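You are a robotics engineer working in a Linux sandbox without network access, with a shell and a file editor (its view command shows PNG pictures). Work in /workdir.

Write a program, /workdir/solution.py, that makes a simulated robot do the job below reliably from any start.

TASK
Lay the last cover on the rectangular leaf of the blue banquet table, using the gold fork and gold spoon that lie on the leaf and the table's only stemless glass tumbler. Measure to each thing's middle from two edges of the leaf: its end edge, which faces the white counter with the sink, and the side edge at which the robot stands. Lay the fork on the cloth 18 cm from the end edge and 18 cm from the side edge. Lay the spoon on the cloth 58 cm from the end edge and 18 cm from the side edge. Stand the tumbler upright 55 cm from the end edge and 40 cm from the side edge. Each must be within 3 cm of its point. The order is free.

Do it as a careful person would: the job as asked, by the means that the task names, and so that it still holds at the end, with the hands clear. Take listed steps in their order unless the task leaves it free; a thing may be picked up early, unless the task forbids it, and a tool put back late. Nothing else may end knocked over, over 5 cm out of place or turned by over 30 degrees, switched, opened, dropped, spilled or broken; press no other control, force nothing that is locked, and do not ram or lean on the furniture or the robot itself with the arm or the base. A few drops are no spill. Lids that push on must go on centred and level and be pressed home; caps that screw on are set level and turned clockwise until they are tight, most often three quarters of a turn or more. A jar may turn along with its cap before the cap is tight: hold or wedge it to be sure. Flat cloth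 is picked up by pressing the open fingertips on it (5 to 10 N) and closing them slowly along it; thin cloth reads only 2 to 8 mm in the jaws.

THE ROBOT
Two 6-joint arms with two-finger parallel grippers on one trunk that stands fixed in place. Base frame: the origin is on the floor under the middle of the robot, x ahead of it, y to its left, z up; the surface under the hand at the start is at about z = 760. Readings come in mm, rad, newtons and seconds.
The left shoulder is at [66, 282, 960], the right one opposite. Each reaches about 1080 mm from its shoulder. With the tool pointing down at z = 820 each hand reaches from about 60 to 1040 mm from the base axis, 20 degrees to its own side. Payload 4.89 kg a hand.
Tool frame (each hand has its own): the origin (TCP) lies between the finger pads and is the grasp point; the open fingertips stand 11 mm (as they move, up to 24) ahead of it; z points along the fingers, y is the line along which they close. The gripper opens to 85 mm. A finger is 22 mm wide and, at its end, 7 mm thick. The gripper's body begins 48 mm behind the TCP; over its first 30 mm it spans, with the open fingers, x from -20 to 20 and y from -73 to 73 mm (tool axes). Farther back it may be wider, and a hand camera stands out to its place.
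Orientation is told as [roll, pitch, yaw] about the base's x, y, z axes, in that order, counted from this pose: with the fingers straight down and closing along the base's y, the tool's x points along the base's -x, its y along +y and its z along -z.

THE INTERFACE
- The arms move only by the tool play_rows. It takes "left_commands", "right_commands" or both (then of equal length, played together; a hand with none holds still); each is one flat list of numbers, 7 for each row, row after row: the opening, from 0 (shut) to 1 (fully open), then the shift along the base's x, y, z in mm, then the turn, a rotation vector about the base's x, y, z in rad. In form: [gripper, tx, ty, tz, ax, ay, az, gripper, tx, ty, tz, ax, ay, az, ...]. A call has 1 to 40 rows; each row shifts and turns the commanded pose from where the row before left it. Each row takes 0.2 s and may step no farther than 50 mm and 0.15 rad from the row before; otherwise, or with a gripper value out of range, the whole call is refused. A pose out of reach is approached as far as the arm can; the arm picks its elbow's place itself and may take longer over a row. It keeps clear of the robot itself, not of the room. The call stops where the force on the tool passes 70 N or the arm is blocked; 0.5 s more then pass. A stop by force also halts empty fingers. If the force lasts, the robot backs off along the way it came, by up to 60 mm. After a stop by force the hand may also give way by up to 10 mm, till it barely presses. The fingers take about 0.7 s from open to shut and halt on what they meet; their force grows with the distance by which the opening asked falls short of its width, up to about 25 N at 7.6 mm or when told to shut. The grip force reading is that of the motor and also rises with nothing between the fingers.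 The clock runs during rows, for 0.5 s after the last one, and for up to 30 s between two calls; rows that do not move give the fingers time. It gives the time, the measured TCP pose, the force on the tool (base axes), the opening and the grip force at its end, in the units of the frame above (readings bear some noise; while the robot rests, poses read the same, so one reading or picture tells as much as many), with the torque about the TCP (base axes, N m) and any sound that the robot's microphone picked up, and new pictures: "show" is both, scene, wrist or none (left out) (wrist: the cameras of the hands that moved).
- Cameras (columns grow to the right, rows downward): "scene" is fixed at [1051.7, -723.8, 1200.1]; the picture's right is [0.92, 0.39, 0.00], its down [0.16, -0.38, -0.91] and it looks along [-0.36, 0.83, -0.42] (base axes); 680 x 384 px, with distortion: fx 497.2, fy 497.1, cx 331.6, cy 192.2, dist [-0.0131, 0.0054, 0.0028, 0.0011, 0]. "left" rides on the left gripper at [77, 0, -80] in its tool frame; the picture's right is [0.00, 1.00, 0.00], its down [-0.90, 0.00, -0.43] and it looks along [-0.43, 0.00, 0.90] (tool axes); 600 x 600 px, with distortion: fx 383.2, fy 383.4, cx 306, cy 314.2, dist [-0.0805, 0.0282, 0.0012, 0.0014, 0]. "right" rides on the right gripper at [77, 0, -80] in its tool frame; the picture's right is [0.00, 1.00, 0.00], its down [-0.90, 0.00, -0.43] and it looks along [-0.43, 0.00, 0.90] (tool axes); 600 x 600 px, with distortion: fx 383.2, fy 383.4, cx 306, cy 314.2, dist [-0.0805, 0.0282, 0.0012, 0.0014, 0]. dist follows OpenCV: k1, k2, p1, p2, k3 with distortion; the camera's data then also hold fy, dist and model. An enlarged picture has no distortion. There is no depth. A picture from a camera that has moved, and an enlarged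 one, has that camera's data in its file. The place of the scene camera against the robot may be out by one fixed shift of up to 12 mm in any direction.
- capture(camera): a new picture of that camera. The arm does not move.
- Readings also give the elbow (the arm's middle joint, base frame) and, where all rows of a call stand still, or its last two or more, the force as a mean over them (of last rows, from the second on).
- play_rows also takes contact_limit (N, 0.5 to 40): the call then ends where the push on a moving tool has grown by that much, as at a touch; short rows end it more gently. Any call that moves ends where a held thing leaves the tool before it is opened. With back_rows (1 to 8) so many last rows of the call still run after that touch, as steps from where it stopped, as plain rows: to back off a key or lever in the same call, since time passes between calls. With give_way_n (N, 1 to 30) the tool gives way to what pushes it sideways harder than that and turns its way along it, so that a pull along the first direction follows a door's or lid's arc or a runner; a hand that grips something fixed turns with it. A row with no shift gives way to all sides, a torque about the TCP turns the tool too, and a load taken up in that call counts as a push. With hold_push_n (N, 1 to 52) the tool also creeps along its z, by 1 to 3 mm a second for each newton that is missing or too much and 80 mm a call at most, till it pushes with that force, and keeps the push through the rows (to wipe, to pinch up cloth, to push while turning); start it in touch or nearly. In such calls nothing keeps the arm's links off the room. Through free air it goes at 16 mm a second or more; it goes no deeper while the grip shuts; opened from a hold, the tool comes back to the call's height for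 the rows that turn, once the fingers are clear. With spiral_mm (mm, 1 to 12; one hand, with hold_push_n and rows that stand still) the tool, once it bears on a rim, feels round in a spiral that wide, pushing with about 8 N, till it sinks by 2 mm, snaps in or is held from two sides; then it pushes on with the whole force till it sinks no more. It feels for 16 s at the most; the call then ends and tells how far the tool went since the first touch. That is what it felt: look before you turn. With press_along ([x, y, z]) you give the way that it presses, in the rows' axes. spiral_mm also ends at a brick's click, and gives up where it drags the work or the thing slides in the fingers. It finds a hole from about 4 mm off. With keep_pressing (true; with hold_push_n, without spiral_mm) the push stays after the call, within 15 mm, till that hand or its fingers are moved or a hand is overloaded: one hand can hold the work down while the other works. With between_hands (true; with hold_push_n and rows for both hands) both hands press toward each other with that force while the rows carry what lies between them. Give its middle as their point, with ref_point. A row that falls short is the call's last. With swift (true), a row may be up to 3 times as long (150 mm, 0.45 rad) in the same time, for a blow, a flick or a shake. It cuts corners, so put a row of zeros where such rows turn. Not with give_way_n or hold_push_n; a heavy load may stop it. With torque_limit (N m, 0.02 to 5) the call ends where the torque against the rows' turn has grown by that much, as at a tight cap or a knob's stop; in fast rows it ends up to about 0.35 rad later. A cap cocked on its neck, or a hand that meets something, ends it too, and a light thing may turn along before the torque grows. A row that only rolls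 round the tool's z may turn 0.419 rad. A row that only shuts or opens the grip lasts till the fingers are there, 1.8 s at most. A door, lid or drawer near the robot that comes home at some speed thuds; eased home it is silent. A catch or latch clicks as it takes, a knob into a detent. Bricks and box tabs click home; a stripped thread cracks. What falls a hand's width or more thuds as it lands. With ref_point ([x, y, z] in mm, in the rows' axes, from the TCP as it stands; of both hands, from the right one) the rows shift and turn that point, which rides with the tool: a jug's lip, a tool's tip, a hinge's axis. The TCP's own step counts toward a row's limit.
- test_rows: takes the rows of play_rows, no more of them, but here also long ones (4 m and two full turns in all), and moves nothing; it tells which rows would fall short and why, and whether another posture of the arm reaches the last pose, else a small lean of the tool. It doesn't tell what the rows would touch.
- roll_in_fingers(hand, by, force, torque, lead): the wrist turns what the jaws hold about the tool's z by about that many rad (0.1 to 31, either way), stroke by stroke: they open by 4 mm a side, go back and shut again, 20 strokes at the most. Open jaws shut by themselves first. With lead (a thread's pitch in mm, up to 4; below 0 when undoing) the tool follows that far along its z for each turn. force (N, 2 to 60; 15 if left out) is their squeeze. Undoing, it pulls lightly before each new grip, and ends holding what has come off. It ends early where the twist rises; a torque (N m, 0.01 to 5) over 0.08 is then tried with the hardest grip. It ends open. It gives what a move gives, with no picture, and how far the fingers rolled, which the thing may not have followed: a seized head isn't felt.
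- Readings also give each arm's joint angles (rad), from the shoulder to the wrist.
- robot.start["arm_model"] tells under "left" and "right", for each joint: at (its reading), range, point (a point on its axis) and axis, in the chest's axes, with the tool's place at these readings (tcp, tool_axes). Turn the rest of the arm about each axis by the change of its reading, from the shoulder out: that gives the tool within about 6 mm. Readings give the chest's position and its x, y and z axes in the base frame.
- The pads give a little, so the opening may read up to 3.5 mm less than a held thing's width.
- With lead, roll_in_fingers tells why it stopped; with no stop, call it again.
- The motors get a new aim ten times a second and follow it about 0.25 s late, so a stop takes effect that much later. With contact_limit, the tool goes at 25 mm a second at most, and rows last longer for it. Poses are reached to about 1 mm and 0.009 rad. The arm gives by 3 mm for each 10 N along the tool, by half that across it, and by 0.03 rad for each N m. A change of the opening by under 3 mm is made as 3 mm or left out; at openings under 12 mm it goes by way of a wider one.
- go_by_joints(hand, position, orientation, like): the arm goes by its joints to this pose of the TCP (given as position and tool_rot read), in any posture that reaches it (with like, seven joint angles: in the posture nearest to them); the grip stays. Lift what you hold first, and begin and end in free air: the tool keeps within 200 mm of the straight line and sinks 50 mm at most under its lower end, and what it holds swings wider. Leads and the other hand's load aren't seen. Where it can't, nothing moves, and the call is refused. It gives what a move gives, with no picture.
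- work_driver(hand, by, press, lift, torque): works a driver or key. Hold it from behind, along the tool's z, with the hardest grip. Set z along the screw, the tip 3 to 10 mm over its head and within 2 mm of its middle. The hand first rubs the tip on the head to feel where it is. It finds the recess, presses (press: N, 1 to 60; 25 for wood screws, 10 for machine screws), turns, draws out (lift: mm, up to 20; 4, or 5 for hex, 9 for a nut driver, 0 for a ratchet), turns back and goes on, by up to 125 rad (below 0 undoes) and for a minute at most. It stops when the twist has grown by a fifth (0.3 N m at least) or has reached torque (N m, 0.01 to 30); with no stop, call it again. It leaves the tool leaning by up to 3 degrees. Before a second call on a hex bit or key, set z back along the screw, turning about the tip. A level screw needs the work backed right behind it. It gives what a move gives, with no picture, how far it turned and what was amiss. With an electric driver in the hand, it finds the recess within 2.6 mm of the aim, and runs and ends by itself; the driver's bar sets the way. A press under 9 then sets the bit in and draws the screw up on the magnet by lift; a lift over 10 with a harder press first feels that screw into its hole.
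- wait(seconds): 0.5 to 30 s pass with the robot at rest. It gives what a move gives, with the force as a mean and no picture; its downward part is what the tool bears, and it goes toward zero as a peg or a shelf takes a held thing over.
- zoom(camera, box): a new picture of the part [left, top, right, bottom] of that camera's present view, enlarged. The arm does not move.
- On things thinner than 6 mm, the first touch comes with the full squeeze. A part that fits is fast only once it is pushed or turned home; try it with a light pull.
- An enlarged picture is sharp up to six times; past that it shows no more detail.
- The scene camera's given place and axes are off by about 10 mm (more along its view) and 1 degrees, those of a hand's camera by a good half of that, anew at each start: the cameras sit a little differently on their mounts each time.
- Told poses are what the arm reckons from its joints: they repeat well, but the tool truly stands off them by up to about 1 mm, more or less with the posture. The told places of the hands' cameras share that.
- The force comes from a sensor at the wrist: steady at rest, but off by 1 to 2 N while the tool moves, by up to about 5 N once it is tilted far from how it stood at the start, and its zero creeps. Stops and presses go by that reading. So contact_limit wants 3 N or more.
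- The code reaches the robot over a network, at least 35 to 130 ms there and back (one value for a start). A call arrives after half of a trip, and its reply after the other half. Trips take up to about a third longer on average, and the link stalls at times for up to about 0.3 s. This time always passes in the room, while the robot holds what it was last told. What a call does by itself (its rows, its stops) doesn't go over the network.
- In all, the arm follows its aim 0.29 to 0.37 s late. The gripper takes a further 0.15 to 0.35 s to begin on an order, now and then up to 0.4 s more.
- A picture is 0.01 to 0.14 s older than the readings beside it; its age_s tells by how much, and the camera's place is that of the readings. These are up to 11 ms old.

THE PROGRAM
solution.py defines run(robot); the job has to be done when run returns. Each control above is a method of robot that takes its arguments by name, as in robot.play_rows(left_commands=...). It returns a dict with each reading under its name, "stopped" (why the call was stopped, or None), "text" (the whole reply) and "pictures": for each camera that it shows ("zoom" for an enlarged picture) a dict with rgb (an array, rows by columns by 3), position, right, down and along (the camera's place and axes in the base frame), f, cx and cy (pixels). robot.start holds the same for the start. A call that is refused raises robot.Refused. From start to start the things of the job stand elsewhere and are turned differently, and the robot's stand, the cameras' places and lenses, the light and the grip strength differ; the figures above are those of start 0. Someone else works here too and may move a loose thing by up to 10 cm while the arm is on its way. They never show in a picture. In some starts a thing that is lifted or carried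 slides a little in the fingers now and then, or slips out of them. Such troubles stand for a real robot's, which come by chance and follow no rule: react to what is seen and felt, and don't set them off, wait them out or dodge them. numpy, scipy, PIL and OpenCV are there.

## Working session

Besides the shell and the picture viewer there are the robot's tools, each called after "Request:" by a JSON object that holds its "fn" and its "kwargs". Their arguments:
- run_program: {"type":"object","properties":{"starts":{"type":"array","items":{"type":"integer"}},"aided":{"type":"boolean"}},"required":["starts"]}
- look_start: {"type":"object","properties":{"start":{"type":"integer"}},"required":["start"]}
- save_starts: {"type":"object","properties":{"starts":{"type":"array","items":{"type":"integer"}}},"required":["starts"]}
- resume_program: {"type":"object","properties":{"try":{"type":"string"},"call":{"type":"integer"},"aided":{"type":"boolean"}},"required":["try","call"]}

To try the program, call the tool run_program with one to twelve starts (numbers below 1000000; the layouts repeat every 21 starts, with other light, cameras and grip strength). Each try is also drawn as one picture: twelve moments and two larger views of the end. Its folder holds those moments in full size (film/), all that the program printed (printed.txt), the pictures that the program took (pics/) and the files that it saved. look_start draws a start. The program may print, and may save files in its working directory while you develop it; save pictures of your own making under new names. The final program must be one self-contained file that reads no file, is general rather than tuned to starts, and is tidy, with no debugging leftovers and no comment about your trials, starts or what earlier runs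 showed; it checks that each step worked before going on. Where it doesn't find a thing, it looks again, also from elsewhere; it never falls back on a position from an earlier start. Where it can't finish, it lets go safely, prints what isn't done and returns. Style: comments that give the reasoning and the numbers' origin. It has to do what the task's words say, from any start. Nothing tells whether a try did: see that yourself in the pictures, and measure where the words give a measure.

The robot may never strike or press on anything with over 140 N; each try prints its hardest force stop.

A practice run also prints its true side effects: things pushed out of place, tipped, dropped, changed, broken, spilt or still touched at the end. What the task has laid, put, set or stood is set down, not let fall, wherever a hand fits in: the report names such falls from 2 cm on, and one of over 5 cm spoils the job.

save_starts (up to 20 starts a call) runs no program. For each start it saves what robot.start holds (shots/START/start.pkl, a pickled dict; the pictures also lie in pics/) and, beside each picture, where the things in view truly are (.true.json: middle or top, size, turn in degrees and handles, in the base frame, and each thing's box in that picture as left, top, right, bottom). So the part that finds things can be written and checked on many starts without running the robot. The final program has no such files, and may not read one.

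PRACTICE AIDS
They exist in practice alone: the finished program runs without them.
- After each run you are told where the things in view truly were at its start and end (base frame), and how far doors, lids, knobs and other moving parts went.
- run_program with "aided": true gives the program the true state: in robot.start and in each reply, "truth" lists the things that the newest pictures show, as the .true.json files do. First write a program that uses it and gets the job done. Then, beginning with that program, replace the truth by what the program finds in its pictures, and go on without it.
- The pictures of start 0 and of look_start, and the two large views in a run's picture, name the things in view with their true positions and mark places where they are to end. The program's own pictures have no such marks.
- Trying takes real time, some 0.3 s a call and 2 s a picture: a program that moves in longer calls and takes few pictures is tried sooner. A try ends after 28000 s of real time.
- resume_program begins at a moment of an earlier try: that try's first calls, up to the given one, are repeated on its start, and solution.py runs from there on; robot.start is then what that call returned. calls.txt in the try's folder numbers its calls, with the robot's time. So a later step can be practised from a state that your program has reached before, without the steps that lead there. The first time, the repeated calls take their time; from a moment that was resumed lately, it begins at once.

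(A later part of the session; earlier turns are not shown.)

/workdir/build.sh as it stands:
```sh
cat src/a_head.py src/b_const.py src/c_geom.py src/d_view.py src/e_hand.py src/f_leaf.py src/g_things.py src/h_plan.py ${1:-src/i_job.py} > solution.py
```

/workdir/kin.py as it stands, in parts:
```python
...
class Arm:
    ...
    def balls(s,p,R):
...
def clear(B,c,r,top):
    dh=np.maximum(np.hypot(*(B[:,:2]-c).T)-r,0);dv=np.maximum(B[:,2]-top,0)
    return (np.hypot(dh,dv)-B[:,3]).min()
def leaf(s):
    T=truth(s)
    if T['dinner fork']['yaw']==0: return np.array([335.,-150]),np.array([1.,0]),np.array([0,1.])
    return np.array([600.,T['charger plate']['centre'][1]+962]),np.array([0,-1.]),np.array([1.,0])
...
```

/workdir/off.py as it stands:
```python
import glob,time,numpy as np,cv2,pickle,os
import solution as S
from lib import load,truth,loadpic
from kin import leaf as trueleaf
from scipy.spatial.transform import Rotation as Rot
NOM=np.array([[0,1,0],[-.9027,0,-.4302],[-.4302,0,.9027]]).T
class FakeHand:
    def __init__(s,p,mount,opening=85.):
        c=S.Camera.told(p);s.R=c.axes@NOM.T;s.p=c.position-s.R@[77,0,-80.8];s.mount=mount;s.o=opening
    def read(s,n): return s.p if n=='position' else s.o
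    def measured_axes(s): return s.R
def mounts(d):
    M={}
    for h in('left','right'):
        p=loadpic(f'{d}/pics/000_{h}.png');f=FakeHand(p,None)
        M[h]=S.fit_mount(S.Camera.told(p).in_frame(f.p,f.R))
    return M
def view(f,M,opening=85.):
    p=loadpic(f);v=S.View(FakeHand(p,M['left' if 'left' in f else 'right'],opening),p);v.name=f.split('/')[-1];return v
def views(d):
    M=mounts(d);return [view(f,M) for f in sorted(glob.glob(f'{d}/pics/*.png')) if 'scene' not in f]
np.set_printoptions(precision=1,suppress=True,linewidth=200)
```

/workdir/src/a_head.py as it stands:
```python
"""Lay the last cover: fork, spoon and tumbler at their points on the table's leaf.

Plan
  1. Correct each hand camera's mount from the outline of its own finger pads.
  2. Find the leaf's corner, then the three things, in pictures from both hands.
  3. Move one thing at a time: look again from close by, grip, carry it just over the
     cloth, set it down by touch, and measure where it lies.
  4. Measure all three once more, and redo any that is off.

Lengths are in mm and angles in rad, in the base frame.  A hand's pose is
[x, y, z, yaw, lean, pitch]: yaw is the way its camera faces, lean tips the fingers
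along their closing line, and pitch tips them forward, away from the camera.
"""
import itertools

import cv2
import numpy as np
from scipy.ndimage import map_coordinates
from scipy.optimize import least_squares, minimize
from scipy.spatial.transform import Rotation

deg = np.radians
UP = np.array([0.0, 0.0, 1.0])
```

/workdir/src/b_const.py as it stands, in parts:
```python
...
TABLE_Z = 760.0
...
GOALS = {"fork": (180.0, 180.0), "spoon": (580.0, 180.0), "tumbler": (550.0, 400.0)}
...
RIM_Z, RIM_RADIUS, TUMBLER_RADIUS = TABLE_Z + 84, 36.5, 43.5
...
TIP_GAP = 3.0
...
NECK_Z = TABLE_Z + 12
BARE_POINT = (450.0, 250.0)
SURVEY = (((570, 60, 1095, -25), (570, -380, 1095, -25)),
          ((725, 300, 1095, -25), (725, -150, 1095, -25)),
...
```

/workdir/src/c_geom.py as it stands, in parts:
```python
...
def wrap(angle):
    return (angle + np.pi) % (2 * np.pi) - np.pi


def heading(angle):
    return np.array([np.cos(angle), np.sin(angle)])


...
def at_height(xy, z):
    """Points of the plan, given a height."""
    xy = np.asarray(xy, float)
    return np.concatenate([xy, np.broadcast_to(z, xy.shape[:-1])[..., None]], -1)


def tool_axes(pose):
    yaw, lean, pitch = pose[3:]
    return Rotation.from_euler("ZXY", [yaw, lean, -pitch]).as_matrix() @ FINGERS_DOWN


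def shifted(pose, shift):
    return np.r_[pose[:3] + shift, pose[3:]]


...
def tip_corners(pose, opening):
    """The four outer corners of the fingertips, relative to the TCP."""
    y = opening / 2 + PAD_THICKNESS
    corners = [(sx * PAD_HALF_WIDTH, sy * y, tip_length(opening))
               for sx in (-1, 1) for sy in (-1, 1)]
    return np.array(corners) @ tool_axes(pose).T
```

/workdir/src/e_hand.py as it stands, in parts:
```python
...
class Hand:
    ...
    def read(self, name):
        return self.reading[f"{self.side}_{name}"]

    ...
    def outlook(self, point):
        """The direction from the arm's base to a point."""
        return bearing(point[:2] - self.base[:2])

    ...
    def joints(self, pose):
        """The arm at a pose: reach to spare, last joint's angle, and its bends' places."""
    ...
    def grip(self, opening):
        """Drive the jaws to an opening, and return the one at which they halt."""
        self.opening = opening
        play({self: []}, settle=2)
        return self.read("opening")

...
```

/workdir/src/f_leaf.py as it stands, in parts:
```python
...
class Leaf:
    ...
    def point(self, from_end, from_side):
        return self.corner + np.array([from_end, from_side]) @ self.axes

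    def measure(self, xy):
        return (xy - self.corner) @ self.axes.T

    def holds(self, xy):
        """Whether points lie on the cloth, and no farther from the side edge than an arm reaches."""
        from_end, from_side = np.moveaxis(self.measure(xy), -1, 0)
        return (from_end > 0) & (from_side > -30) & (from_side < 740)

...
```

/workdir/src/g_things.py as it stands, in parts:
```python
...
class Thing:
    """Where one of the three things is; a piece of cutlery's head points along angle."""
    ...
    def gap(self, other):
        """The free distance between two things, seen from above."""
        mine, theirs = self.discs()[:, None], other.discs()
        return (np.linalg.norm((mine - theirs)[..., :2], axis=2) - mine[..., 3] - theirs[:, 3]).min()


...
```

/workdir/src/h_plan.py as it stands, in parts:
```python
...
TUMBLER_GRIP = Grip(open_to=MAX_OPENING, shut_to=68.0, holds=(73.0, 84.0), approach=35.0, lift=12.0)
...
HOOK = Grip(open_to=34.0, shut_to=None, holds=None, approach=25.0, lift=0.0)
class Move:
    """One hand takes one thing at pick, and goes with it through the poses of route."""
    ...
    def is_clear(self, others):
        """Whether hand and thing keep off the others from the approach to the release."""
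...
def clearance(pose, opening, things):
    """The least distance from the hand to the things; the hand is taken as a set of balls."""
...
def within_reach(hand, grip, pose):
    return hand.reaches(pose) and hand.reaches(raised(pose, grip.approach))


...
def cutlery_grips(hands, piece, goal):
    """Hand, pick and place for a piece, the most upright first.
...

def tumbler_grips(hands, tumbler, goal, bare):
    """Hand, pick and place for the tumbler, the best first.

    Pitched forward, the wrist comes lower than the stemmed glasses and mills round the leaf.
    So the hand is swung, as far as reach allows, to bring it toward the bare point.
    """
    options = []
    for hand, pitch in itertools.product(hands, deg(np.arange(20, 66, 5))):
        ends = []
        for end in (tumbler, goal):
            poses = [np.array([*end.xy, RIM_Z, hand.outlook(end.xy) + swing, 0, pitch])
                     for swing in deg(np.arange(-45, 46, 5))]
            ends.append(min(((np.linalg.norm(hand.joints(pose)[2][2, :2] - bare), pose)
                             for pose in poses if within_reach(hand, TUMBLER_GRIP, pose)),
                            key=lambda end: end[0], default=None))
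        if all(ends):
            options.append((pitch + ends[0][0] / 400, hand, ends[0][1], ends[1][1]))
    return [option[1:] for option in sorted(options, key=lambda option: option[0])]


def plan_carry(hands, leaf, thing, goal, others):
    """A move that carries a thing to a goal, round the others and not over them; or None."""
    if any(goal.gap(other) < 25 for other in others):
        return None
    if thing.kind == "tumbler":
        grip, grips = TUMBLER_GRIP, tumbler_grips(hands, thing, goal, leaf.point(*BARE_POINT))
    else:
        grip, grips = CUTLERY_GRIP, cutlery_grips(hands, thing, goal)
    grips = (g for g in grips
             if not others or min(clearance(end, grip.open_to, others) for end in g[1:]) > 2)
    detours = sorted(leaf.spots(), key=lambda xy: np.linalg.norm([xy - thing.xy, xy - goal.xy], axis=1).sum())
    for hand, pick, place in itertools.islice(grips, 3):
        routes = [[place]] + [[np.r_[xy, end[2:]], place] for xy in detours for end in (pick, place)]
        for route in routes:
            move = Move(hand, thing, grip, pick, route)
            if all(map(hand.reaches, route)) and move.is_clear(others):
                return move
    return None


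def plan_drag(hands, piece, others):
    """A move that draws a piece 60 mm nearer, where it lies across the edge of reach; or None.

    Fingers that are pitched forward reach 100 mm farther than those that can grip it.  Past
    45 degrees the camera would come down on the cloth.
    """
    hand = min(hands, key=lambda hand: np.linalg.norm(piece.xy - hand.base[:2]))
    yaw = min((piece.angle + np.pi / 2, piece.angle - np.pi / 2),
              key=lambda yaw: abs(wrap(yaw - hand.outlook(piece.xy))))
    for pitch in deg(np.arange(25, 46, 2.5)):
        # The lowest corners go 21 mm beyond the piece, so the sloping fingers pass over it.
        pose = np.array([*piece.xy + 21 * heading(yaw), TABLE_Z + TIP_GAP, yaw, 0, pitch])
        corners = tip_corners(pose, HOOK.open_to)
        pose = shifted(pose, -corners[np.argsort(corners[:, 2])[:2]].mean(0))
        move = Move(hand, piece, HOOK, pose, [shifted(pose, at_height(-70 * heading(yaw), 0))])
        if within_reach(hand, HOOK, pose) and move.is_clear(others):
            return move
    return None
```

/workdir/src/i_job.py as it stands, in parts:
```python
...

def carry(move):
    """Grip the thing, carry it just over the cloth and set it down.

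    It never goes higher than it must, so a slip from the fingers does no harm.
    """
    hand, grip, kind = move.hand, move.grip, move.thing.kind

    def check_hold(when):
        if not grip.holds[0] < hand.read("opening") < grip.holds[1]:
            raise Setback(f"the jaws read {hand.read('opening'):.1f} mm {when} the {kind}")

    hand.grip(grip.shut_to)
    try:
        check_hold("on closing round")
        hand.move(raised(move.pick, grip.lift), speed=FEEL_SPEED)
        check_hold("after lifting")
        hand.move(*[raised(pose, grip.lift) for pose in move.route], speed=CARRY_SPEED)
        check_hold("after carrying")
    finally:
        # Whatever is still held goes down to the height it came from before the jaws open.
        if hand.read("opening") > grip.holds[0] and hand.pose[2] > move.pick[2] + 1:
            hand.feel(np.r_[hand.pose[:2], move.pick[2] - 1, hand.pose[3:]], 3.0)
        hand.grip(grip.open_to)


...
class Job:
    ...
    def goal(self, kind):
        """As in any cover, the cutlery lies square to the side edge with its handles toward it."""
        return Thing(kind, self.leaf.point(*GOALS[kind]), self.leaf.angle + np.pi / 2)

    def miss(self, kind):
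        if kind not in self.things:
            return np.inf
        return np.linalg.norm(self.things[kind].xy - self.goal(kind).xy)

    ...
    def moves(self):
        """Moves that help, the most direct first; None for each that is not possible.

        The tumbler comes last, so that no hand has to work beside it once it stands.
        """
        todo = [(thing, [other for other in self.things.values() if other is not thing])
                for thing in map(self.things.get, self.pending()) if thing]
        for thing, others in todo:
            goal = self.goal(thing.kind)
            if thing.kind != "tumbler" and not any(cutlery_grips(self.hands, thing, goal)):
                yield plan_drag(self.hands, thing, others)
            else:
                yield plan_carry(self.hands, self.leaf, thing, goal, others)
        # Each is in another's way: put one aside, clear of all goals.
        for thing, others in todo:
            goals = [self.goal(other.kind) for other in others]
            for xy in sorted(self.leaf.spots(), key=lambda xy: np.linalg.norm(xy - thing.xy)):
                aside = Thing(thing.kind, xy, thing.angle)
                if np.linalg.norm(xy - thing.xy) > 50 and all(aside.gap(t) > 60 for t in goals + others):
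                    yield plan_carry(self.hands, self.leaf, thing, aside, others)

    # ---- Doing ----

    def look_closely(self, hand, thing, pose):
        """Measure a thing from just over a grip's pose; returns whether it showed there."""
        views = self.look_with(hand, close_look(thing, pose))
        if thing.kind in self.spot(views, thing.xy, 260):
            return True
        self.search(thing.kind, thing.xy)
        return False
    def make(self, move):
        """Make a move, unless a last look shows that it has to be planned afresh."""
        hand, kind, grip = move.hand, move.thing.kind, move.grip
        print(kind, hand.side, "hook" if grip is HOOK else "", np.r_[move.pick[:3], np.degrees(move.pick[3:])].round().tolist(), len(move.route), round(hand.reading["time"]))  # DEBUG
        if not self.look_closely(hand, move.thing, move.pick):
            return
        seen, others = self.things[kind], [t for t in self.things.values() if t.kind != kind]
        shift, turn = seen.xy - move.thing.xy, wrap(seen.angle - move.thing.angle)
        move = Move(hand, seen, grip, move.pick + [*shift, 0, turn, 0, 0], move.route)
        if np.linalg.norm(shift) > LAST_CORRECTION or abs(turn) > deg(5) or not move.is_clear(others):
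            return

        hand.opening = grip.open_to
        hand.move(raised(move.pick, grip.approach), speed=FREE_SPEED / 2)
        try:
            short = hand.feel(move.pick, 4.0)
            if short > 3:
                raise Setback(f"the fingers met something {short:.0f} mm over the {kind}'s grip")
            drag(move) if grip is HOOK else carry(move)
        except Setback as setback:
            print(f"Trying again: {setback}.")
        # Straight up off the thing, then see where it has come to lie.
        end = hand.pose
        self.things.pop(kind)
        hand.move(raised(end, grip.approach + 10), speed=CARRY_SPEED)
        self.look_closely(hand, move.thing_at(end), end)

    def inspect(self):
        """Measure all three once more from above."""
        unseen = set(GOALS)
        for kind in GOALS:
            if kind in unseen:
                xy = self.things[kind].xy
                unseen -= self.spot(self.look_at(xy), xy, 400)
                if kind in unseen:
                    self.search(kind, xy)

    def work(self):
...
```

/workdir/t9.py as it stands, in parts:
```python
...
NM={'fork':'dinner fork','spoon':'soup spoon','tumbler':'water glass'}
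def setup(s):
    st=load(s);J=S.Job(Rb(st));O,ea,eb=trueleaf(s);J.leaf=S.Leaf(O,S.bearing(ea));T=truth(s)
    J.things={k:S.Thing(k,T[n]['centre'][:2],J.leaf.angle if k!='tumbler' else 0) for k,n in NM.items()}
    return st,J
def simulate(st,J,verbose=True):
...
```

```bash
cd /workdir && cat > t10.py <<'EOF'
from t9 import *
for s in(7,16,17,13,20):
    st,J=setup(s);print(s,{k:J.leaf.measure(t.xy).round().tolist() for k,t in J.things.items()},[h.base.round() for h in J.hands])
st,J=setup(16);f=J.things['fork'];J.things['spoon']=J.goal('spoon');o=[J.things['spoon'],J.things['tumbler']]
import itertools
for h,p,q in itertools.islice(S.cutlery_grips(J.hands,f,J.goal('fork')),8): print(h.side,p[:3],np.degrees(p[3:]),S.clearance(p,26,o),S.Move(h,f,S.CUTLERY_GRIP,p,[q]).is_clear(o),[f.gap(x) for x in o])
for s in(7,17,13):
  st,J=setup(s);L=J.leaf.point;obs=[(L(1187,30),39,965),(L(971,30),45,835),(L(515,827),28,940),(L(962,-18),151,780)]
  h=J.hands[0 if s!=17 else 1];A=kin.Arm(st,h.side)
  for e in(J.things['tumbler'],J.goal('tumbler')):
    for p in(35,40,45,50,55):
        r=[]
        for sw in range(-45,46,15):
            pose=np.array([*e.xy,S.RIM_Z,h.outlook(e.xy)+S.deg(sw),0,S.deg(p)])
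            if S.within_reach(h,S.TUMBLER_GRIP,pose):r.append((sw,round(min(kin.clear(A.balls(pose[:3],S.tool_axes(pose))[1],*o) for o in obs))))
        print(s,e.xy,p,r)
EOF
python t10.py
```

```text
7 {'fork': [373.0, 73.0], 'spoon': [429.0, 125.0], 'tumbler': [783.0, 614.0]} [array([ 60., 420., 960.]), array([  60., -420.,  960.])]
16 {'fork': [604.0, 370.0], 'spoon': [492.0, 284.0], 'tumbler': [845.0, 493.0]} [array([ 60., 420., 960.]), array([  60., -420.,  960.])]
17 {'fork': [419.0, 226.0], 'spoon': [490.0, 339.0], 'tumbler': [1050.0, 334.0]} [array([ 60., 420., 960.]), array([  60., -420.,  960.])]
13 {'fork': [278.0, 401.0], 'spoon': [519.0, 244.0], 'tumbler': [748.0, 596.0]} [array([ 60., 420., 960.]), array([  60., -420.,  960.])]
20 {'fork': [501.0, 205.0], 'spoon': [348.0, 29.0], 'tumbler': [886.0, 506.0]} [array([ 60., 420., 960.]), array([  60., -420.,  960.])]
7 [1118.  464.] 35 []
7 [1118.  464.] 40 []
7 [1118.  464.] 45 [(0, 17)]
7 [1118.  464.] 50 [(-15, -24), (0, 17), (15, 59)]
7 [1118.  464.] 55 [(-15, -24), (0, 17), (15, 62)]
7 [885. 250.] 35 [(-45, 171), (-30, 193), (-15, 217), (0, 241), (15, 264), (30, 286), (45, 306)]
7 [885. 250.] 40 [(-45, 164), (-30, 190), (-15, 217), (0, 243), (15, 268), (30, 293), (45, 314)]
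7 [885. 250.] 45 [(-45, 160), (-30, 189), (-15, 217), (0, 246), (15, 274), (30, 300), (45, 323)]
7 [885. 250.] 50 [(-45, 157), (-30, 189), (-15, 219), (0, 249), (15, 279), (30, 307), (45, 332)]
7 [885. 250.] 55 [(-45, 156), (-30, 189), (-15, 220), (0, 252), (15, 283), (30, 313), (45, 340)]
17 [ 934. -485.] 35 [(-45, 72), (-30, 37), (-15, 4), (0, -19), (15, -20), (30, -9), (45, 13)]
17 [ 934. -485.] 40 [(-45, 72), (-30, 34), (-15, -5), (0, -39), (15, -40), (30, -30), (45, -5)]
17 [ 934. -485.] 45 [(-45, 77), (-30, 36), (-15, -7), (0, -45), (15, -45), (30, -45), (45, -23)]
17 [ 934. -485.] 50 [(-45, 66), (-30, 39), (-15, -8), (0, -45), (15, -45), (30, -45), (45, -31)]
17 [ 934. -485.] 55 [(-45, 49), (-30, 18), (-15, -8), (0, -45), (15, -45), (30, -45), (45, -33)]
17 [1000.   15.] 35 [(0, 169)]
17 [1000.   15.] 40 [(-15, 178), (0, 167), (15, 154)]
17 [1000.   15.] 45 [(-30, 168), (-15, 170), (0, 158), (15, 144), (30, 130)]
17 [1000.   15.] 50 [(-30, 159), (-15, 155), (0, 145), (15, 129), (30, 117)]
17 [1000.   15.] 55 [(-30, 147), (-15, 139), (0, 126), (15, 113), (30, 101)]
13 [1083.  446.] 35 [(-15, 23), (0, 45), (15, 72)]
13 [1083.  446.] 40 [(-30, -4), (-15, 10), (0, 38), (15, 70), (30, 103)]
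13 [1083.  446.] 45 [(-30, -20), (-15, 4), (0, 37), (15, 72), (30, 107)]
13 [1083.  446.] 50 [(-45, -34), (-30, -22), (-15, 6), (0, 39), (15, 76), (30, 113)]
13 [1083.  446.] 55 [(-45, -42), (-30, -18), (-15, 7), (0, 41), (15, 79), (30, 119)]
13 [885. 250.] 35 [(-45, 171), (-30, 193), (-15, 217), (0, 241), (15, 264), (30, 286), (45, 306)]
13 [885. 250.] 40 [(-45, 165), (-30, 190), (-15, 217), (0, 243), (15, 269), (30, 293), (45, 314)]
13 [885. 250.] 45 [(-45, 160), (-30, 189), (-15, 218), (0, 246), (15, 274), (30, 300), (45, 323)]
13 [885. 250.] 50 [(-45, 157), (-30, 189), (-15, 219), (0, 249), (15, 279), (30, 307), (45, 332)]
13 [885. 250.] 55 [(-45, 156), (-30, 189), (-15, 220), (0, 252), (15, 283), (30, 313), (45, 341)]
```

```bash
cd /workdir && python - <<'EOF'
p='src/h_plan.py';s=open(p).read()
a=s.index('def tumbler_grips');b=s.index('def plan_carry')
s=s[:a]+'''def tumbler_grips(hands, leaf, tumbler, goal):
    """Hand, pick and place for the tumbler, the best first.

    Pitched forward, the wrist comes lower than the tall things that stand round the free part
    of the table.  So the hand is swung about the tumbler to keep the wrist off that border,
    and pitched further where that buys room to swing.
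    """
    def cost(hand, pose):
        room = (FREE_PART - leaf.measure(hand.joints(pose)[2][:, :2])).min()
        return max(WRIST_ROOM - room, 0) / 100 + 0.1 * abs(pose[3] - hand.outlook(pose))

    options = []
    for hand, pitch in itertools.product(hands, deg(np.arange(20, 61, 5))):
        ends = []
        for end in (tumbler, goal):
            poses = [np.array([*end.xy, RIM_Z, hand.outlook(end.xy) + swing, 0, pitch])
                     for swing in deg(np.arange(-60, 61, 5))]
            ends.append(min((pose for pose in poses if within_reach(hand, TUMBLER_GRIP, pose)),
                            key=lambda pose: cost(hand, pose), default=None))
        if all(end is not None for end in ends):
            options.append((pitch + cost(hand, ends[0]), hand, *ends))
    return [option[1:] for option in sorted(options, key=lambda option: option[0])]


'''+s[b:]
s=s.replace("tumbler_grips(hands, thing, goal, leaf.point(*BARE_POINT))","tumbler_grips(hands, leaf, thing, goal)")
open(p,'w').write(s)
p='src/b_const.py';s=open(p).read()
s=s.replace("BARE_POINT = (450.0, 250.0)\n","FREE_PART = np.array([1145.0, 795.0])\nWRIST_ROOM = 150.0\n")
open(p,'w').write(s)
p='src/i_job.py';s=open(p).read()
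a=s.index("        # Each is in another's way");b=s.index("    # ---- Doing ----")
s=s[:a]+'''        # One is in another's way, or no one hand reaches both it and its goal: put it down
        # clear of the others' goals, where both hands reach it well.
        spots = sorted(self.leaf.spots(),
                       key=lambda xy: max(np.linalg.norm(xy - hand.base[:2]) for hand in self.hands))
        for (thing, others), xy in itertools.product(todo, spots):
            aside = Thing(thing.kind, xy, thing.angle)
            taken = others + [self.goal(other.kind) for other in others]
            if np.linalg.norm(xy - thing.xy) > 50 and all(aside.gap(t) > 50 for t in taken):
                yield plan_carry(self.hands, self.leaf, thing, aside, others)

'''+s[b:]
open(p,'w').write(s)
EOF
sh build.sh; python t9.py
```

```text
0 0.2s fl1 y-90>0 l12 p10 c427 | sr1 y-90>0 l0 p0 c225 | tr1 y8>20 l0 p25 c110
1 0.2s flH1 y0>0 l0 p40 c391 | fl1 y-90>0 l12 p0 c431 | sr1 y-90>0 l0 p0 c225 | tr1 y10>22 l0 p30 c118
2 0.3s sl1 y-90>0 l0 p0 c233 | flH1 y0>0 l0 p38 c376 | fl1 y-90>0 l6 p10 c441 | tr1 y-5>20 l0 p25 c131
3 0.2s flH1 y0>0 l0 p25 c430 | fl1 y-90>0 l0 p5 c477 | sr1 y-90>0 l0 p0 c224 | tr1 y-66>20 l0 p30 c164
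4 0.2s fl2 y-90>0 l0 p0 c234 | sl1 y-90>0 l0 p0 c233 | tr1 y-63>25 l0 p50 c101
5 0.2s fl1 y-90>0 l0 p5 c407 | sr1 y-90>0 l0 p0 c225 | tr1 y-6>22 l0 p30 c85
6 0.2s fl1 y-90>0 l0 p0 c472 | sr1 y-90>0 l0 p0 c215 | tr1 y-8>25 l0 p35 c116
7 0.8s sl2 y0>90 l-3 p-10 c250 | fr1 y0>90 l0 p0 c413 | tl1 y22>-12 l0 p60 c80
8 0.2s fl1 y-90>0 l9 p10 c405 | sr1 y-90>0 l0 p0 c221 | tr1 y9>25 l0 p35 c133
9 0.2s fl1 y-90>0 l0 p0 c497 | sr1 y-90>0 l0 p0 c155 | tr1 y-12>22 l0 p30 c94
10 0.2s fl1 y-90>0 l0 p0 c377 | sr1 y-90>0 l0 p0 c227 | tr1 y-20>25 l0 p35 c96
11 0.2s fl1 y-90>0 l0 p0 c487 | sr1 y-90>0 l0 p0 c198 | tr1 y-62>25 l0 p45 c122
12 0.3s fl1 y-90>0 l12 p30 c410 | sr1 y-90>0 l0 p0 c226 | tr1 y-1>22 l0 p30 c130
13 0.2s fl1 y0>90 l0 p0 c363 | sl1 y0>90 l-3 p-10 c250 | tl1 y31>-12 l0 p40 c103
14 0.2s fl2 y-90>0 l0 p0 c214 | sr1 y-90>0 l0 p0 c225 | tr1 y-66>20 l0 p30 c164
15 0.2s fl1 y-90>0 l0 p0 c509 | sr1 y-90>0 l0 p0 c226 | tr1 y6>22 l0 p30 c70
16 3.9s sl1 y-90>0 l0 p5 c228 | fr1 y-90>-90 l6 p-30 c146 | fl1 y-90>0 l0 p0 c505 | tr1 y5>22 l0 p40 c124
17 0.2s fl1 y-90>0 l0 p0 c412 | sl1 y-90>0 l6 p5 c218 | tr1 y-64>25 l0 p55 c60
18 0.2s fl1 y-90>0 l3 p5 c461 | sr1 y-90>0 l0 p0 c226 | tr1 y5>22 l0 p30 c97
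19 0.2s fl1 y-90>0 l0 p0 c469 | sr1 y-90>0 l0 p0 c224 | tr1 y-33>20 l0 p25 c101
20 0.2s fl1 y-90>0 l0 p0 c332 | sl1 y-90>0 l0 p0 c233 | tr1 y-10>25 l0 p45 c100
```

```bash
cd /workdir && python - <<'EOF'
p='src/h_plan.py';s=open(p).read()
s=s.replace('''        room = (FREE_PART - leaf.measure(hand.joints(pose)[2][:, :2])).min()
        return max(WRIST_ROOM - room, 0) / 100 + 0.1 * abs(pose[3] - hand.outlook(pose))
''','''        bends = hand.joints(pose)[2]
        room = (FREE_PART - leaf.measure(bends[:, :2])).min(1) + (bends[:, 2] - TALL_Z) / 2
        return max(WRIST_ROOM - room.min(), 0) / 150 + 0.1 * abs(pose[3] - hand.outlook(pose))
''').replace("np.arange(-60, 61, 5))]","np.arange(-50, 51, 5))]")
open(p,'w').write(s)
p='src/b_const.py';s=open(p).read()
s=s.replace("WRIST_ROOM = 150.0\n","WRIST_ROOM = 190.0\nTALL_Z = TABLE_Z + 205\n")
open(p,'w').write(s)
EOF
sh build.sh; python t9.py | sed 's/.*|//' | tr '\n' ';'
cat > t11.py <<'EOF'
from t9 import *
rng=np.random.default_rng(0);bad=0
for s in range(21):
  for k in NM:
    for rep in range(2):
        st,J=setup(s);t=J.things[k]
        for _ in range(50):
            n=S.Thing(k,t.xy+S.heading(rng.uniform(0,7))*rng.uniform(60,100),t.angle+(k!='tumbler')*rng.uniform(-.5,.5));q=J.leaf.measure(n.xy)
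            if q[1]>10 and q[0]>100 and all(n.gap(o)>5 for o in J.things.values() if o is not t) and np.linalg.norm(q-[962,-18])>200:break
        J.things[k]=n;o,w,tm=simulate(st,J)
        if w<50 or 'STUCK' in o[-1] or len(o)>4 or tm>3: print(s,k,q.round(),round(np.degrees(n.angle-t.angle)),f'{tm:.1f}s',' | '.join(o))
EOF
python t11.py
```

```text
 tr1 y8>20 l0 p25 c110; tr1 y10>22 l0 p30 c118; tr1 y-10>20 l0 p25 c134; tr1 y-56>20 l0 p25 c144; tr1 y-53>25 l0 p35 c107; tr1 y-16>22 l0 p30 c92; tr1 y-18>25 l0 p35 c121; tl1 y17>-12 l0 p50 c59; tr1 y-1>25 l0 p35 c134; tr1 y-27>22 l0 p30 c109; tr1 y-35>25 l0 p35 c116; tr1 y-52>25 l0 p35 c112; tr1 y-11>22 l0 p30 c138; tl1 y31>-12 l0 p40 c103; tr1 y-56>20 l0 p25 c151; tr1 y-4>22 l0 p30 c73; tr1 y-10>22 l0 p40 c122; tr1 y-54>25 l0 p35 c84; tr1 y-5>22 l0 p30 c103; tr1 y-43>20 l0 p25 c112; tr1 y-10>25 l0 p45 c100;0 fork [460. 432.] 24 15.5s sr1 y-90>0 l0 p0 c225 | tr2 y8>40 l0 p20 c120 | tl1 y-23>-33 l0 p20 c358 | tl1 y-33>-28 l0 p20 c358 | tl1 y-28>-33 l0 p20 c358 | tl1 y-33>-28 l0 p20 c358 | tl1 y-28>-33 l0 p20 c358 | tl1 y-33>-28 l0 p20 c358
1 fork [224. 527.] 8 2.2s sr1 y-90>0 l0 p0 c225 | tr1 y10>22 l0 p30 c118 | STUCK ['fork']
2 fork [455. 461.] 7 13.7s sl1 y-90>0 l0 p0 c233 | tr2 y-10>36 l0 p25 c134 | tl1 y-28>-33 l0 p20 c358 | tl1 y-33>-28 l0 p20 c358 | tl1 y-28>-33 l0 p20 c358 | tl1 y-33>-28 l0 p20 c358 | tl1 y-28>-33 l0 p20 c358 | tl1 y-33>-28 l0 p20 c358
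7 tumbler [852. 644.] 0 3.4s sl2 y0>90 l-3 p-10 c250 | fr1 y0>90 l0 p0 c413 | STUCK ['tumbler']
8 fork [463. 454.] -9 12.9s sr1 y-90>0 l0 p0 c221 | tr2 y4>38 l0 p30 c154 | tl1 y-26>-21 l0 p20 c355 | tl1 y-21>-26 l0 p20 c355 | tl1 y-26>-21 l0 p20 c355 | tl1 y-21>-26 l0 p20 c355 | tl1 y-26>-21 l0 p20 c355 | tl1 y-21>-26 l0 p20 c355
15 spoon [217.  61.] 4 12.8s tr1 y-4>22 l0 p30 c73 | STUCK ['fork', 'spoon']
16 fork [593. 436.] 22 0.5s frH1 y22>22 l0 p40 c115 | sl1 y-90>0 l0 p5 c228 | fr2 y-68>-68 l12 p0 c181 | fl1 y-68>0 l0 p0 c396 | tr1 y-10>22 l0 p40 c122
16 fork [661. 430.] -16 0.7s frH1 y-16>-16 l0 p38 c134 | sl1 y-90>0 l0 p5 c228 | frH1 y-16>-16 l0 p25 c179 | fl2 y-106>0 l12 p25 c319 | tr1 y-10>22 l0 p40 c122
16 spoon [574. 310.] 6 4.1s sr1 y-84>0 l3 p0 c214 | fr1 y-90>-90 l6 p-30 c146 | fl1 y-90>0 l0 p0 c505 | tr1 y-10>22 l0 p40 c122
16 tumbler [811. 554.] 0 6.3s sl1 y-90>0 l0 p5 c228 | fr1 y-90>-90 l6 p-30 c146 | fl1 y-90>0 l0 p0 c505 | STUCK ['tumbler']
16 tumbler [808. 401.] 0 4.1s sl1 y-90>0 l0 p5 c228 | fr1 y-90>-90 l6 p-30 c146 | fl1 y-90>0 l0 p0 c505 | tr1 y8>22 l0 p30 c157
17 tumbler [1104.  293.] 0 0.2s fl1 y-90>0 l0 p0 c412 | sl1 y-90>0 l6 p5 c218 | tr1 y-58>25 l0 p35 c29
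```

Request:
{"fn": "run_program", "kwargs": {"starts": [105,106]}}

```text
start 105: the program ran to its end; ended at 115 s after 43 calls; force stops 0; side effects: none; picture: runs/010_start105/film.png
truly, at the start (base frame, mm): dinner fork middle [940.0, -6.0, 767.0], turned -90.0 degrees; square table leaf top [1200.0, 110.0, 760.0], turned -90.0 degrees; soup spoon middle [611.0, 143.0, 768.0], turned -90.0 degrees; water glass middle [859.0, -302.0, 802.0], turned -155.0 degrees; napkin ring middle [630.0, -506.0, 801.0], turned 79.0 degrees; charger plate middle [582.0, -497.0, 769.0], turned -90.0 degrees; napkin middle [506.0, -472.0, 769.0], its own corners [[611.0, -603.0, 773.0], [646.0, -410.0, 772.0], [393.0, -372.0, 665.0], [373.0, -490.0, 686.0]], 39% lying open
truly, at the end (base frame, mm): dinner fork middle [778.0, 286.0, 767.0], turned 0.0 degrees; square table leaf top [1200.0, 110.0, 760.0], turned -90.0 degrees; soup spoon middle [780.0, -115.0, 768.0], turned 0.0 degrees; water glass middle [998.0, -85.0, 802.0], turned -144.0 degrees; napkin ring middle [630.0, -506.0, 801.0], turned 79.0 degrees; napkin middle [506.0, -472.0, 769.0], its own corners [[611.0, -603.0, 773.0], [646.0, -410.0, 772.0], [393.0, -372.0, 665.0], [373.0, -490.0, 686.0]], 39% lying open; charger plate middle [582.0, -497.0, 769.0], turned -90.0 degrees; wine glass middle [630.0, -722.0, 862.0], turned -90.0 degrees
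leaf [599.3 465.4] -90.05
leaf [599.2 465.4] -90.06
  saw {'spoon': ([322.8, 14.3], 0, 0.87), 'fork': ([471.8, 343.1], 0, 0.91), 'tumbler': ([767.4, 261.8], 90, 1.99)}
fork left  [938.0, -3.0, 792.0, 270.0, 12.0, 10.0] 1 19
  saw {'fork': ([471.7, 340.9], 0, 0.82)}
  saw {'fork': ([179.5, 181.8], 91, 0.88)}
spoon right  [613.0, 143.0, 787.0, 270.0, 0.0, 0.0] 1 15
  saw {'spoon': ([320.4, 12.3], 0, 0.93)}
  saw {'spoon': ([580.8, 182.1], 90, 0.9)}
tumbler right  [860.0, -302.0, 844.0, 8.0, 0.0, 25.0] 1 74
  saw {'tumbler': ([767.6, 261.6], 90, 1.0)}
  saw {'tumbler': ([550.6, 400.3], 90, 1.0)}
  saw {'fork': ([180.5, 181.1], 91, 0.88)}
  saw {'spoon': ([580.4, 183.1], 90, 0.92), 'tumbler': ([550.5, 400.8], 90, 1.0)}
Done: the fork is 1 mm from its point.
Done: the spoon is 3 mm from its point.
Done: the tumbler is 1 mm from its point.

start 106: the program ran to its end; ended at 128 s after 50 calls; force stops 0; side effects: none; picture: runs/010_start106/film.png
truly, at the start (base frame, mm): dinner fork middle [1071.0, 225.0, 767.0], turned -90.0 degrees; square table leaf top [1200.0, 160.0, 760.0], turned -90.0 degrees; soup spoon middle [735.0, 46.0, 768.0], turned -90.0 degrees; water glass middle [910.0, -264.0, 802.0], turned 53.0 degrees; napkin ring middle [630.0, -456.0, 801.0], turned 79.0 degrees; charger plate middle [582.0, -447.0, 769.0], turned -90.0 degrees; napkin middle [506.0, -422.0, 769.0], its own corners [[611.0, -553.0, 773.0], [646.0, -360.0, 772.0], [393.0, -322.0, 665.0], [373.0, -440.0, 686.0]], 39% lying open; wine glass middle [630.0, -672.0, 862.0], turned -90.0 degrees
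truly, at the end (base frame, mm): dinner fork middle [777.0, 338.0, 767.0], turned 0.0 degrees; square table leaf top [1200.0, 160.0, 760.0], turned -90.0 degrees; soup spoon middle [777.0, -64.0, 768.0], turned 0.0 degrees; water glass middle [998.0, -35.0, 802.0], turned 66.0 degrees; napkin ring middle [630.0, -456.0, 801.0], turned 79.0 degrees; napkin middle [506.0, -422.0, 769.0], its own corners [[611.0, -553.0, 773.0], [646.0, -360.0, 772.0], [393.0, -322.0, 665.0], [373.0, -440.0, 686.0]], 39% lying open; wine glass middle [630.0, -672.0, 862.0], turned -90.0 degrees; charger plate middle [582.0, -447.0, 769.0], turned -90.0 degrees
truly, parts that move: gas slider slides from 0 (shut) to 9 (open) mm: 0 at the start, 0 to 0 on the way, 0 at the end; igniter key slides from 0 (shut) to 5 (open) mm: -0 at the start, -0 to -0 on the way, -0 at the end
leaf [598.4 516.1] -90.05
leaf [598.4 516.1] -90.04
  saw {'fork': ([290.8, 473.2], 0, 0.85), 'spoon': ([469.4, 138.1], 0, 0.92), 'tumbler': ([779.1, 312.7], 90, 2.62)}
fork left hook [1086.0, 225.0, 788.0, 360.0, 0.0, 40.0] 1 17
  saw {'fork': ([292.1, 472.1], 0, 0.84)}
  saw {'fork': ([291.0, 412.7], 0, 0.85)}
fork left  [1007.0, 228.0, 792.0, 270.0, 12.0, 10.0] 1 38
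  saw {'fork': ([292.8, 413.5], 0, 0.86)}
  saw {'fork': ([178.6, 180.7], 90, 0.87)}
spoon right  [736.0, 47.0, 787.0, 270.0, 0.0, 0.0] 1 12
  saw {'spoon': ([471.1, 137.2], 0, 0.95)}
  saw {'spoon': ([579.5, 180.0], 90, 0.92)}
tumbler right  [910.0, -263.0, 844.0, 10.0, 0.0, 30.0] 1 90
  saw {'tumbler': ([779.3, 312.8], 90, 1.0)}
  saw {'tumbler': ([549.6, 400.9], 90, 1.0)}
  saw {'fork': ([177.7, 180.5], 90, 0.86)}
  saw {'spoon': ([578.8, 179.2], 90, 0.94), 'tumbler': ([549.1, 400.1], 90, 1.0)}
Done: the fork is 2 mm from its point.
Done: the spoon is 1 mm from its point.
Done: the tumbler is 1 mm from its point.
```

View /workdir/runs/010_start105/film.png

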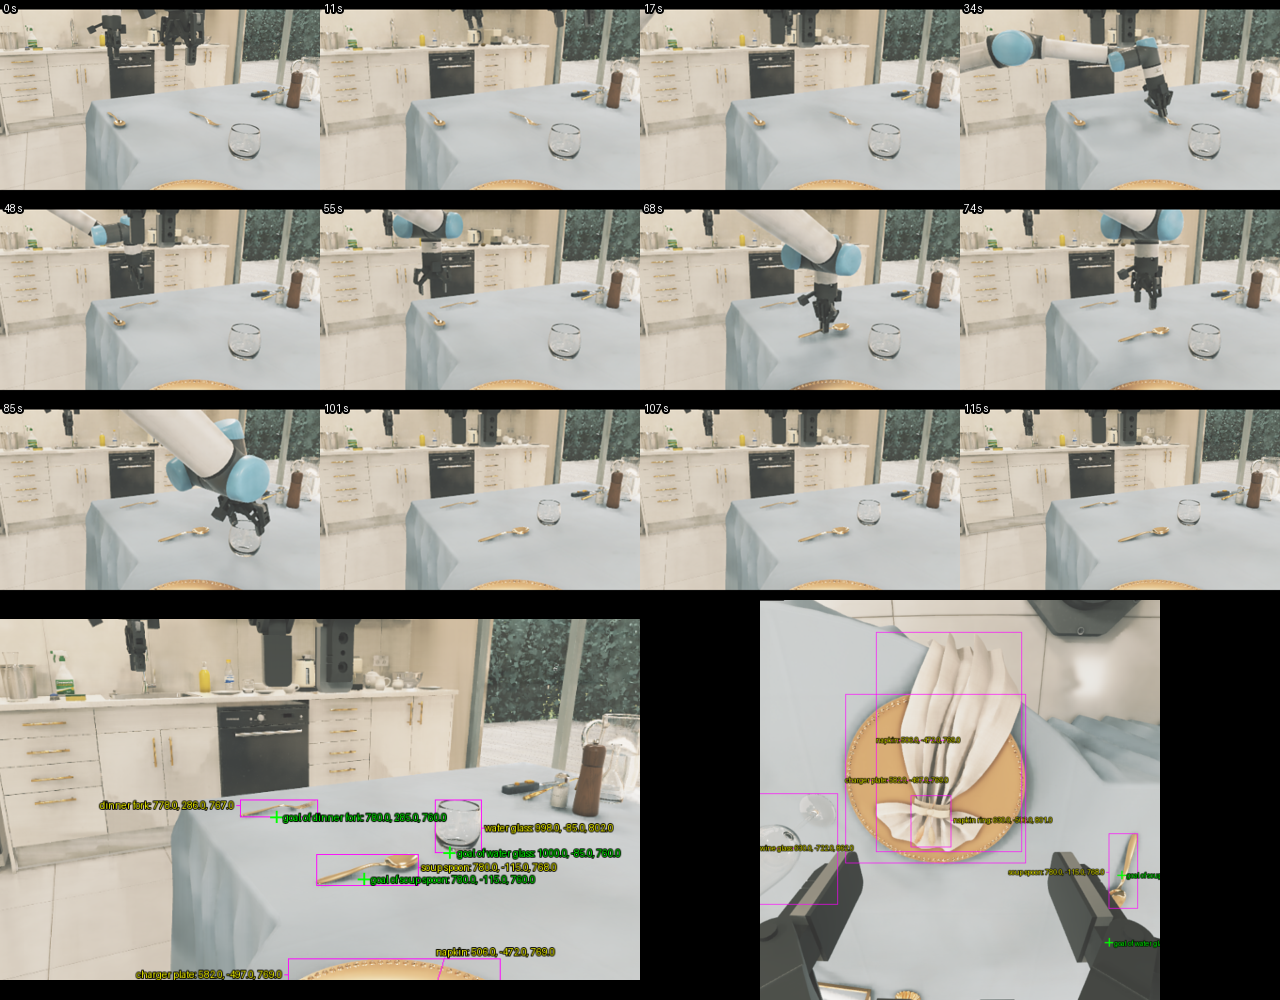

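```bash
cd /workdir && cat runs/010_start105/calls.txt | cut -c1-200 | head -50; ls runs/010_start105 runs/010_start105/film
```

```text
1 2.7 s play_rows
2 5.8 s play_rows
3 8.5 s play_rows
4 11.3 s play_rows
5 14.9 s play_rows
6 16.6 s play_rows
7 19.1 s play_rows
8 27.8 s play_rows
9 30.2 s play_rows
10 32.1 s play_rows
11 33.7 s play_rows
12 35.2 s play_rows
13 40.9 s play_rows
14 42.5 s play_rows
15 44.0 s play_rows
16 45.5 s play_rows
17 47.5 s play_rows
18 50.9 s play_rows
19 55.4 s play_rows
20 57.7 s play_rows
21 59.6 s play_rows
22 61.2 s play_rows
23 62.7 s play_rows
24 68.1 s play_rows
25 69.8 s play_rows
26 71.4 s play_rows
27 72.9 s play_rows
28 74.3 s play_rows
29 78.2 s play_rows
30 80.2 s play_rows
31 82.5 s play_rows
32 83.9 s play_rows
33 85.4 s play_rows
34 90.2 s play_rows
35 91.9 s play_rows
36 93.3 s play_rows
37 95.0 s play_rows
38 96.4 s play_rows
39 101.5 s play_rows
40 103.9 s play_rows
41 106.8 s play_rows
42 110.5 s play_rows
43 114.6 s play_rows
runs/010_start105:
calls.txt
film
film.png
pics
printed.txt
solution.py

runs/010_start105/film:
00_0s.png
01_11s.png
02_17s.png
03_34s.png
04_48s.png
05_55s.png
06_68s.png
07_74s.png
08_85s.png
09_101s.png
10_107s.png
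11_115s.png
```

```bash
cd /workdir && python - <<'EOF'
p='src/i_job.py';s=open(p).read()
L=s.split('\n')
L=[l.replace('print(','log(',1) if l.endswith('# DEBUG') else l for l in L]
s='\n'.join(L)
s=s.replace('''def carry(move):''','''def log(*a): print(*a, file=open("log.txt", "a"))  # DEBUG
def carry(move):''')
s=s.replace('''        if not grip.holds[0] < hand.read("opening")''','''        log("   ", when, hand.read("opening"), hand.read("wrist_force"))  # DEBUG
        if not grip.holds[0] < hand.read("opening")''')
s=s.replace('''            print(f"Trying again: {setback}.")
''','''            print(f"Trying again: {setback}.")
            log("   !!", setback)  # DEBUG
''')
s=s.replace('''    for kind in GOALS:
        if kind not in job.things:
            print(f"Not done: the {kind} was not found.")
        else:
            print(f"{'Done' if job.miss(kind) < 30 else 'Not done'}: "
                  f"the {kind} is {job.miss(kind):.0f} mm from its point.")
''','''    for kind in GOALS:
        if kind not in job.things:
            print(f"Not done: the {kind} was not found.")
        elif job.miss(kind) > 30:
            print(f"Not done: the {kind} is {job.miss(kind):.0f} mm from its point.")
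''')
open(p,'w').write(s)
p='src/h_plan.py';s=open(p).read()
a=s.index('    hand = min(hands, key=lambda hand: np.linalg.norm(piece.xy');
s=s[:a]+'''    for pitch, hand in itertools.product(deg(np.arange(25, 46, 2.5)), hands):
        yaw = min((piece.angle + np.pi / 2, piece.angle - np.pi / 2),
                  key=lambda yaw: abs(wrap(yaw - hand.outlook(piece.xy))))
        # The lowest corners go 21 mm beyond the piece, so the sloping fingers pass over it.
        pose = np.array([*piece.xy + 21 * heading(yaw), TABLE_Z + TIP_GAP, yaw, 0, pitch])
        corners = tip_corners(pose, HOOK.open_to)
        pose = shifted(pose, -corners[np.argsort(corners[:, 2])[:2]].mean(0))
        move = Move(hand, piece, HOOK, pose, [shifted(pose, at_height(-70 * heading(yaw), 0))])
        if within_reach(hand, HOOK, pose) and move.is_clear(others):
            return move
    return None
'''
open(p,'w').write(s)
EOF
sh build.sh
```

```text
(no output)
```

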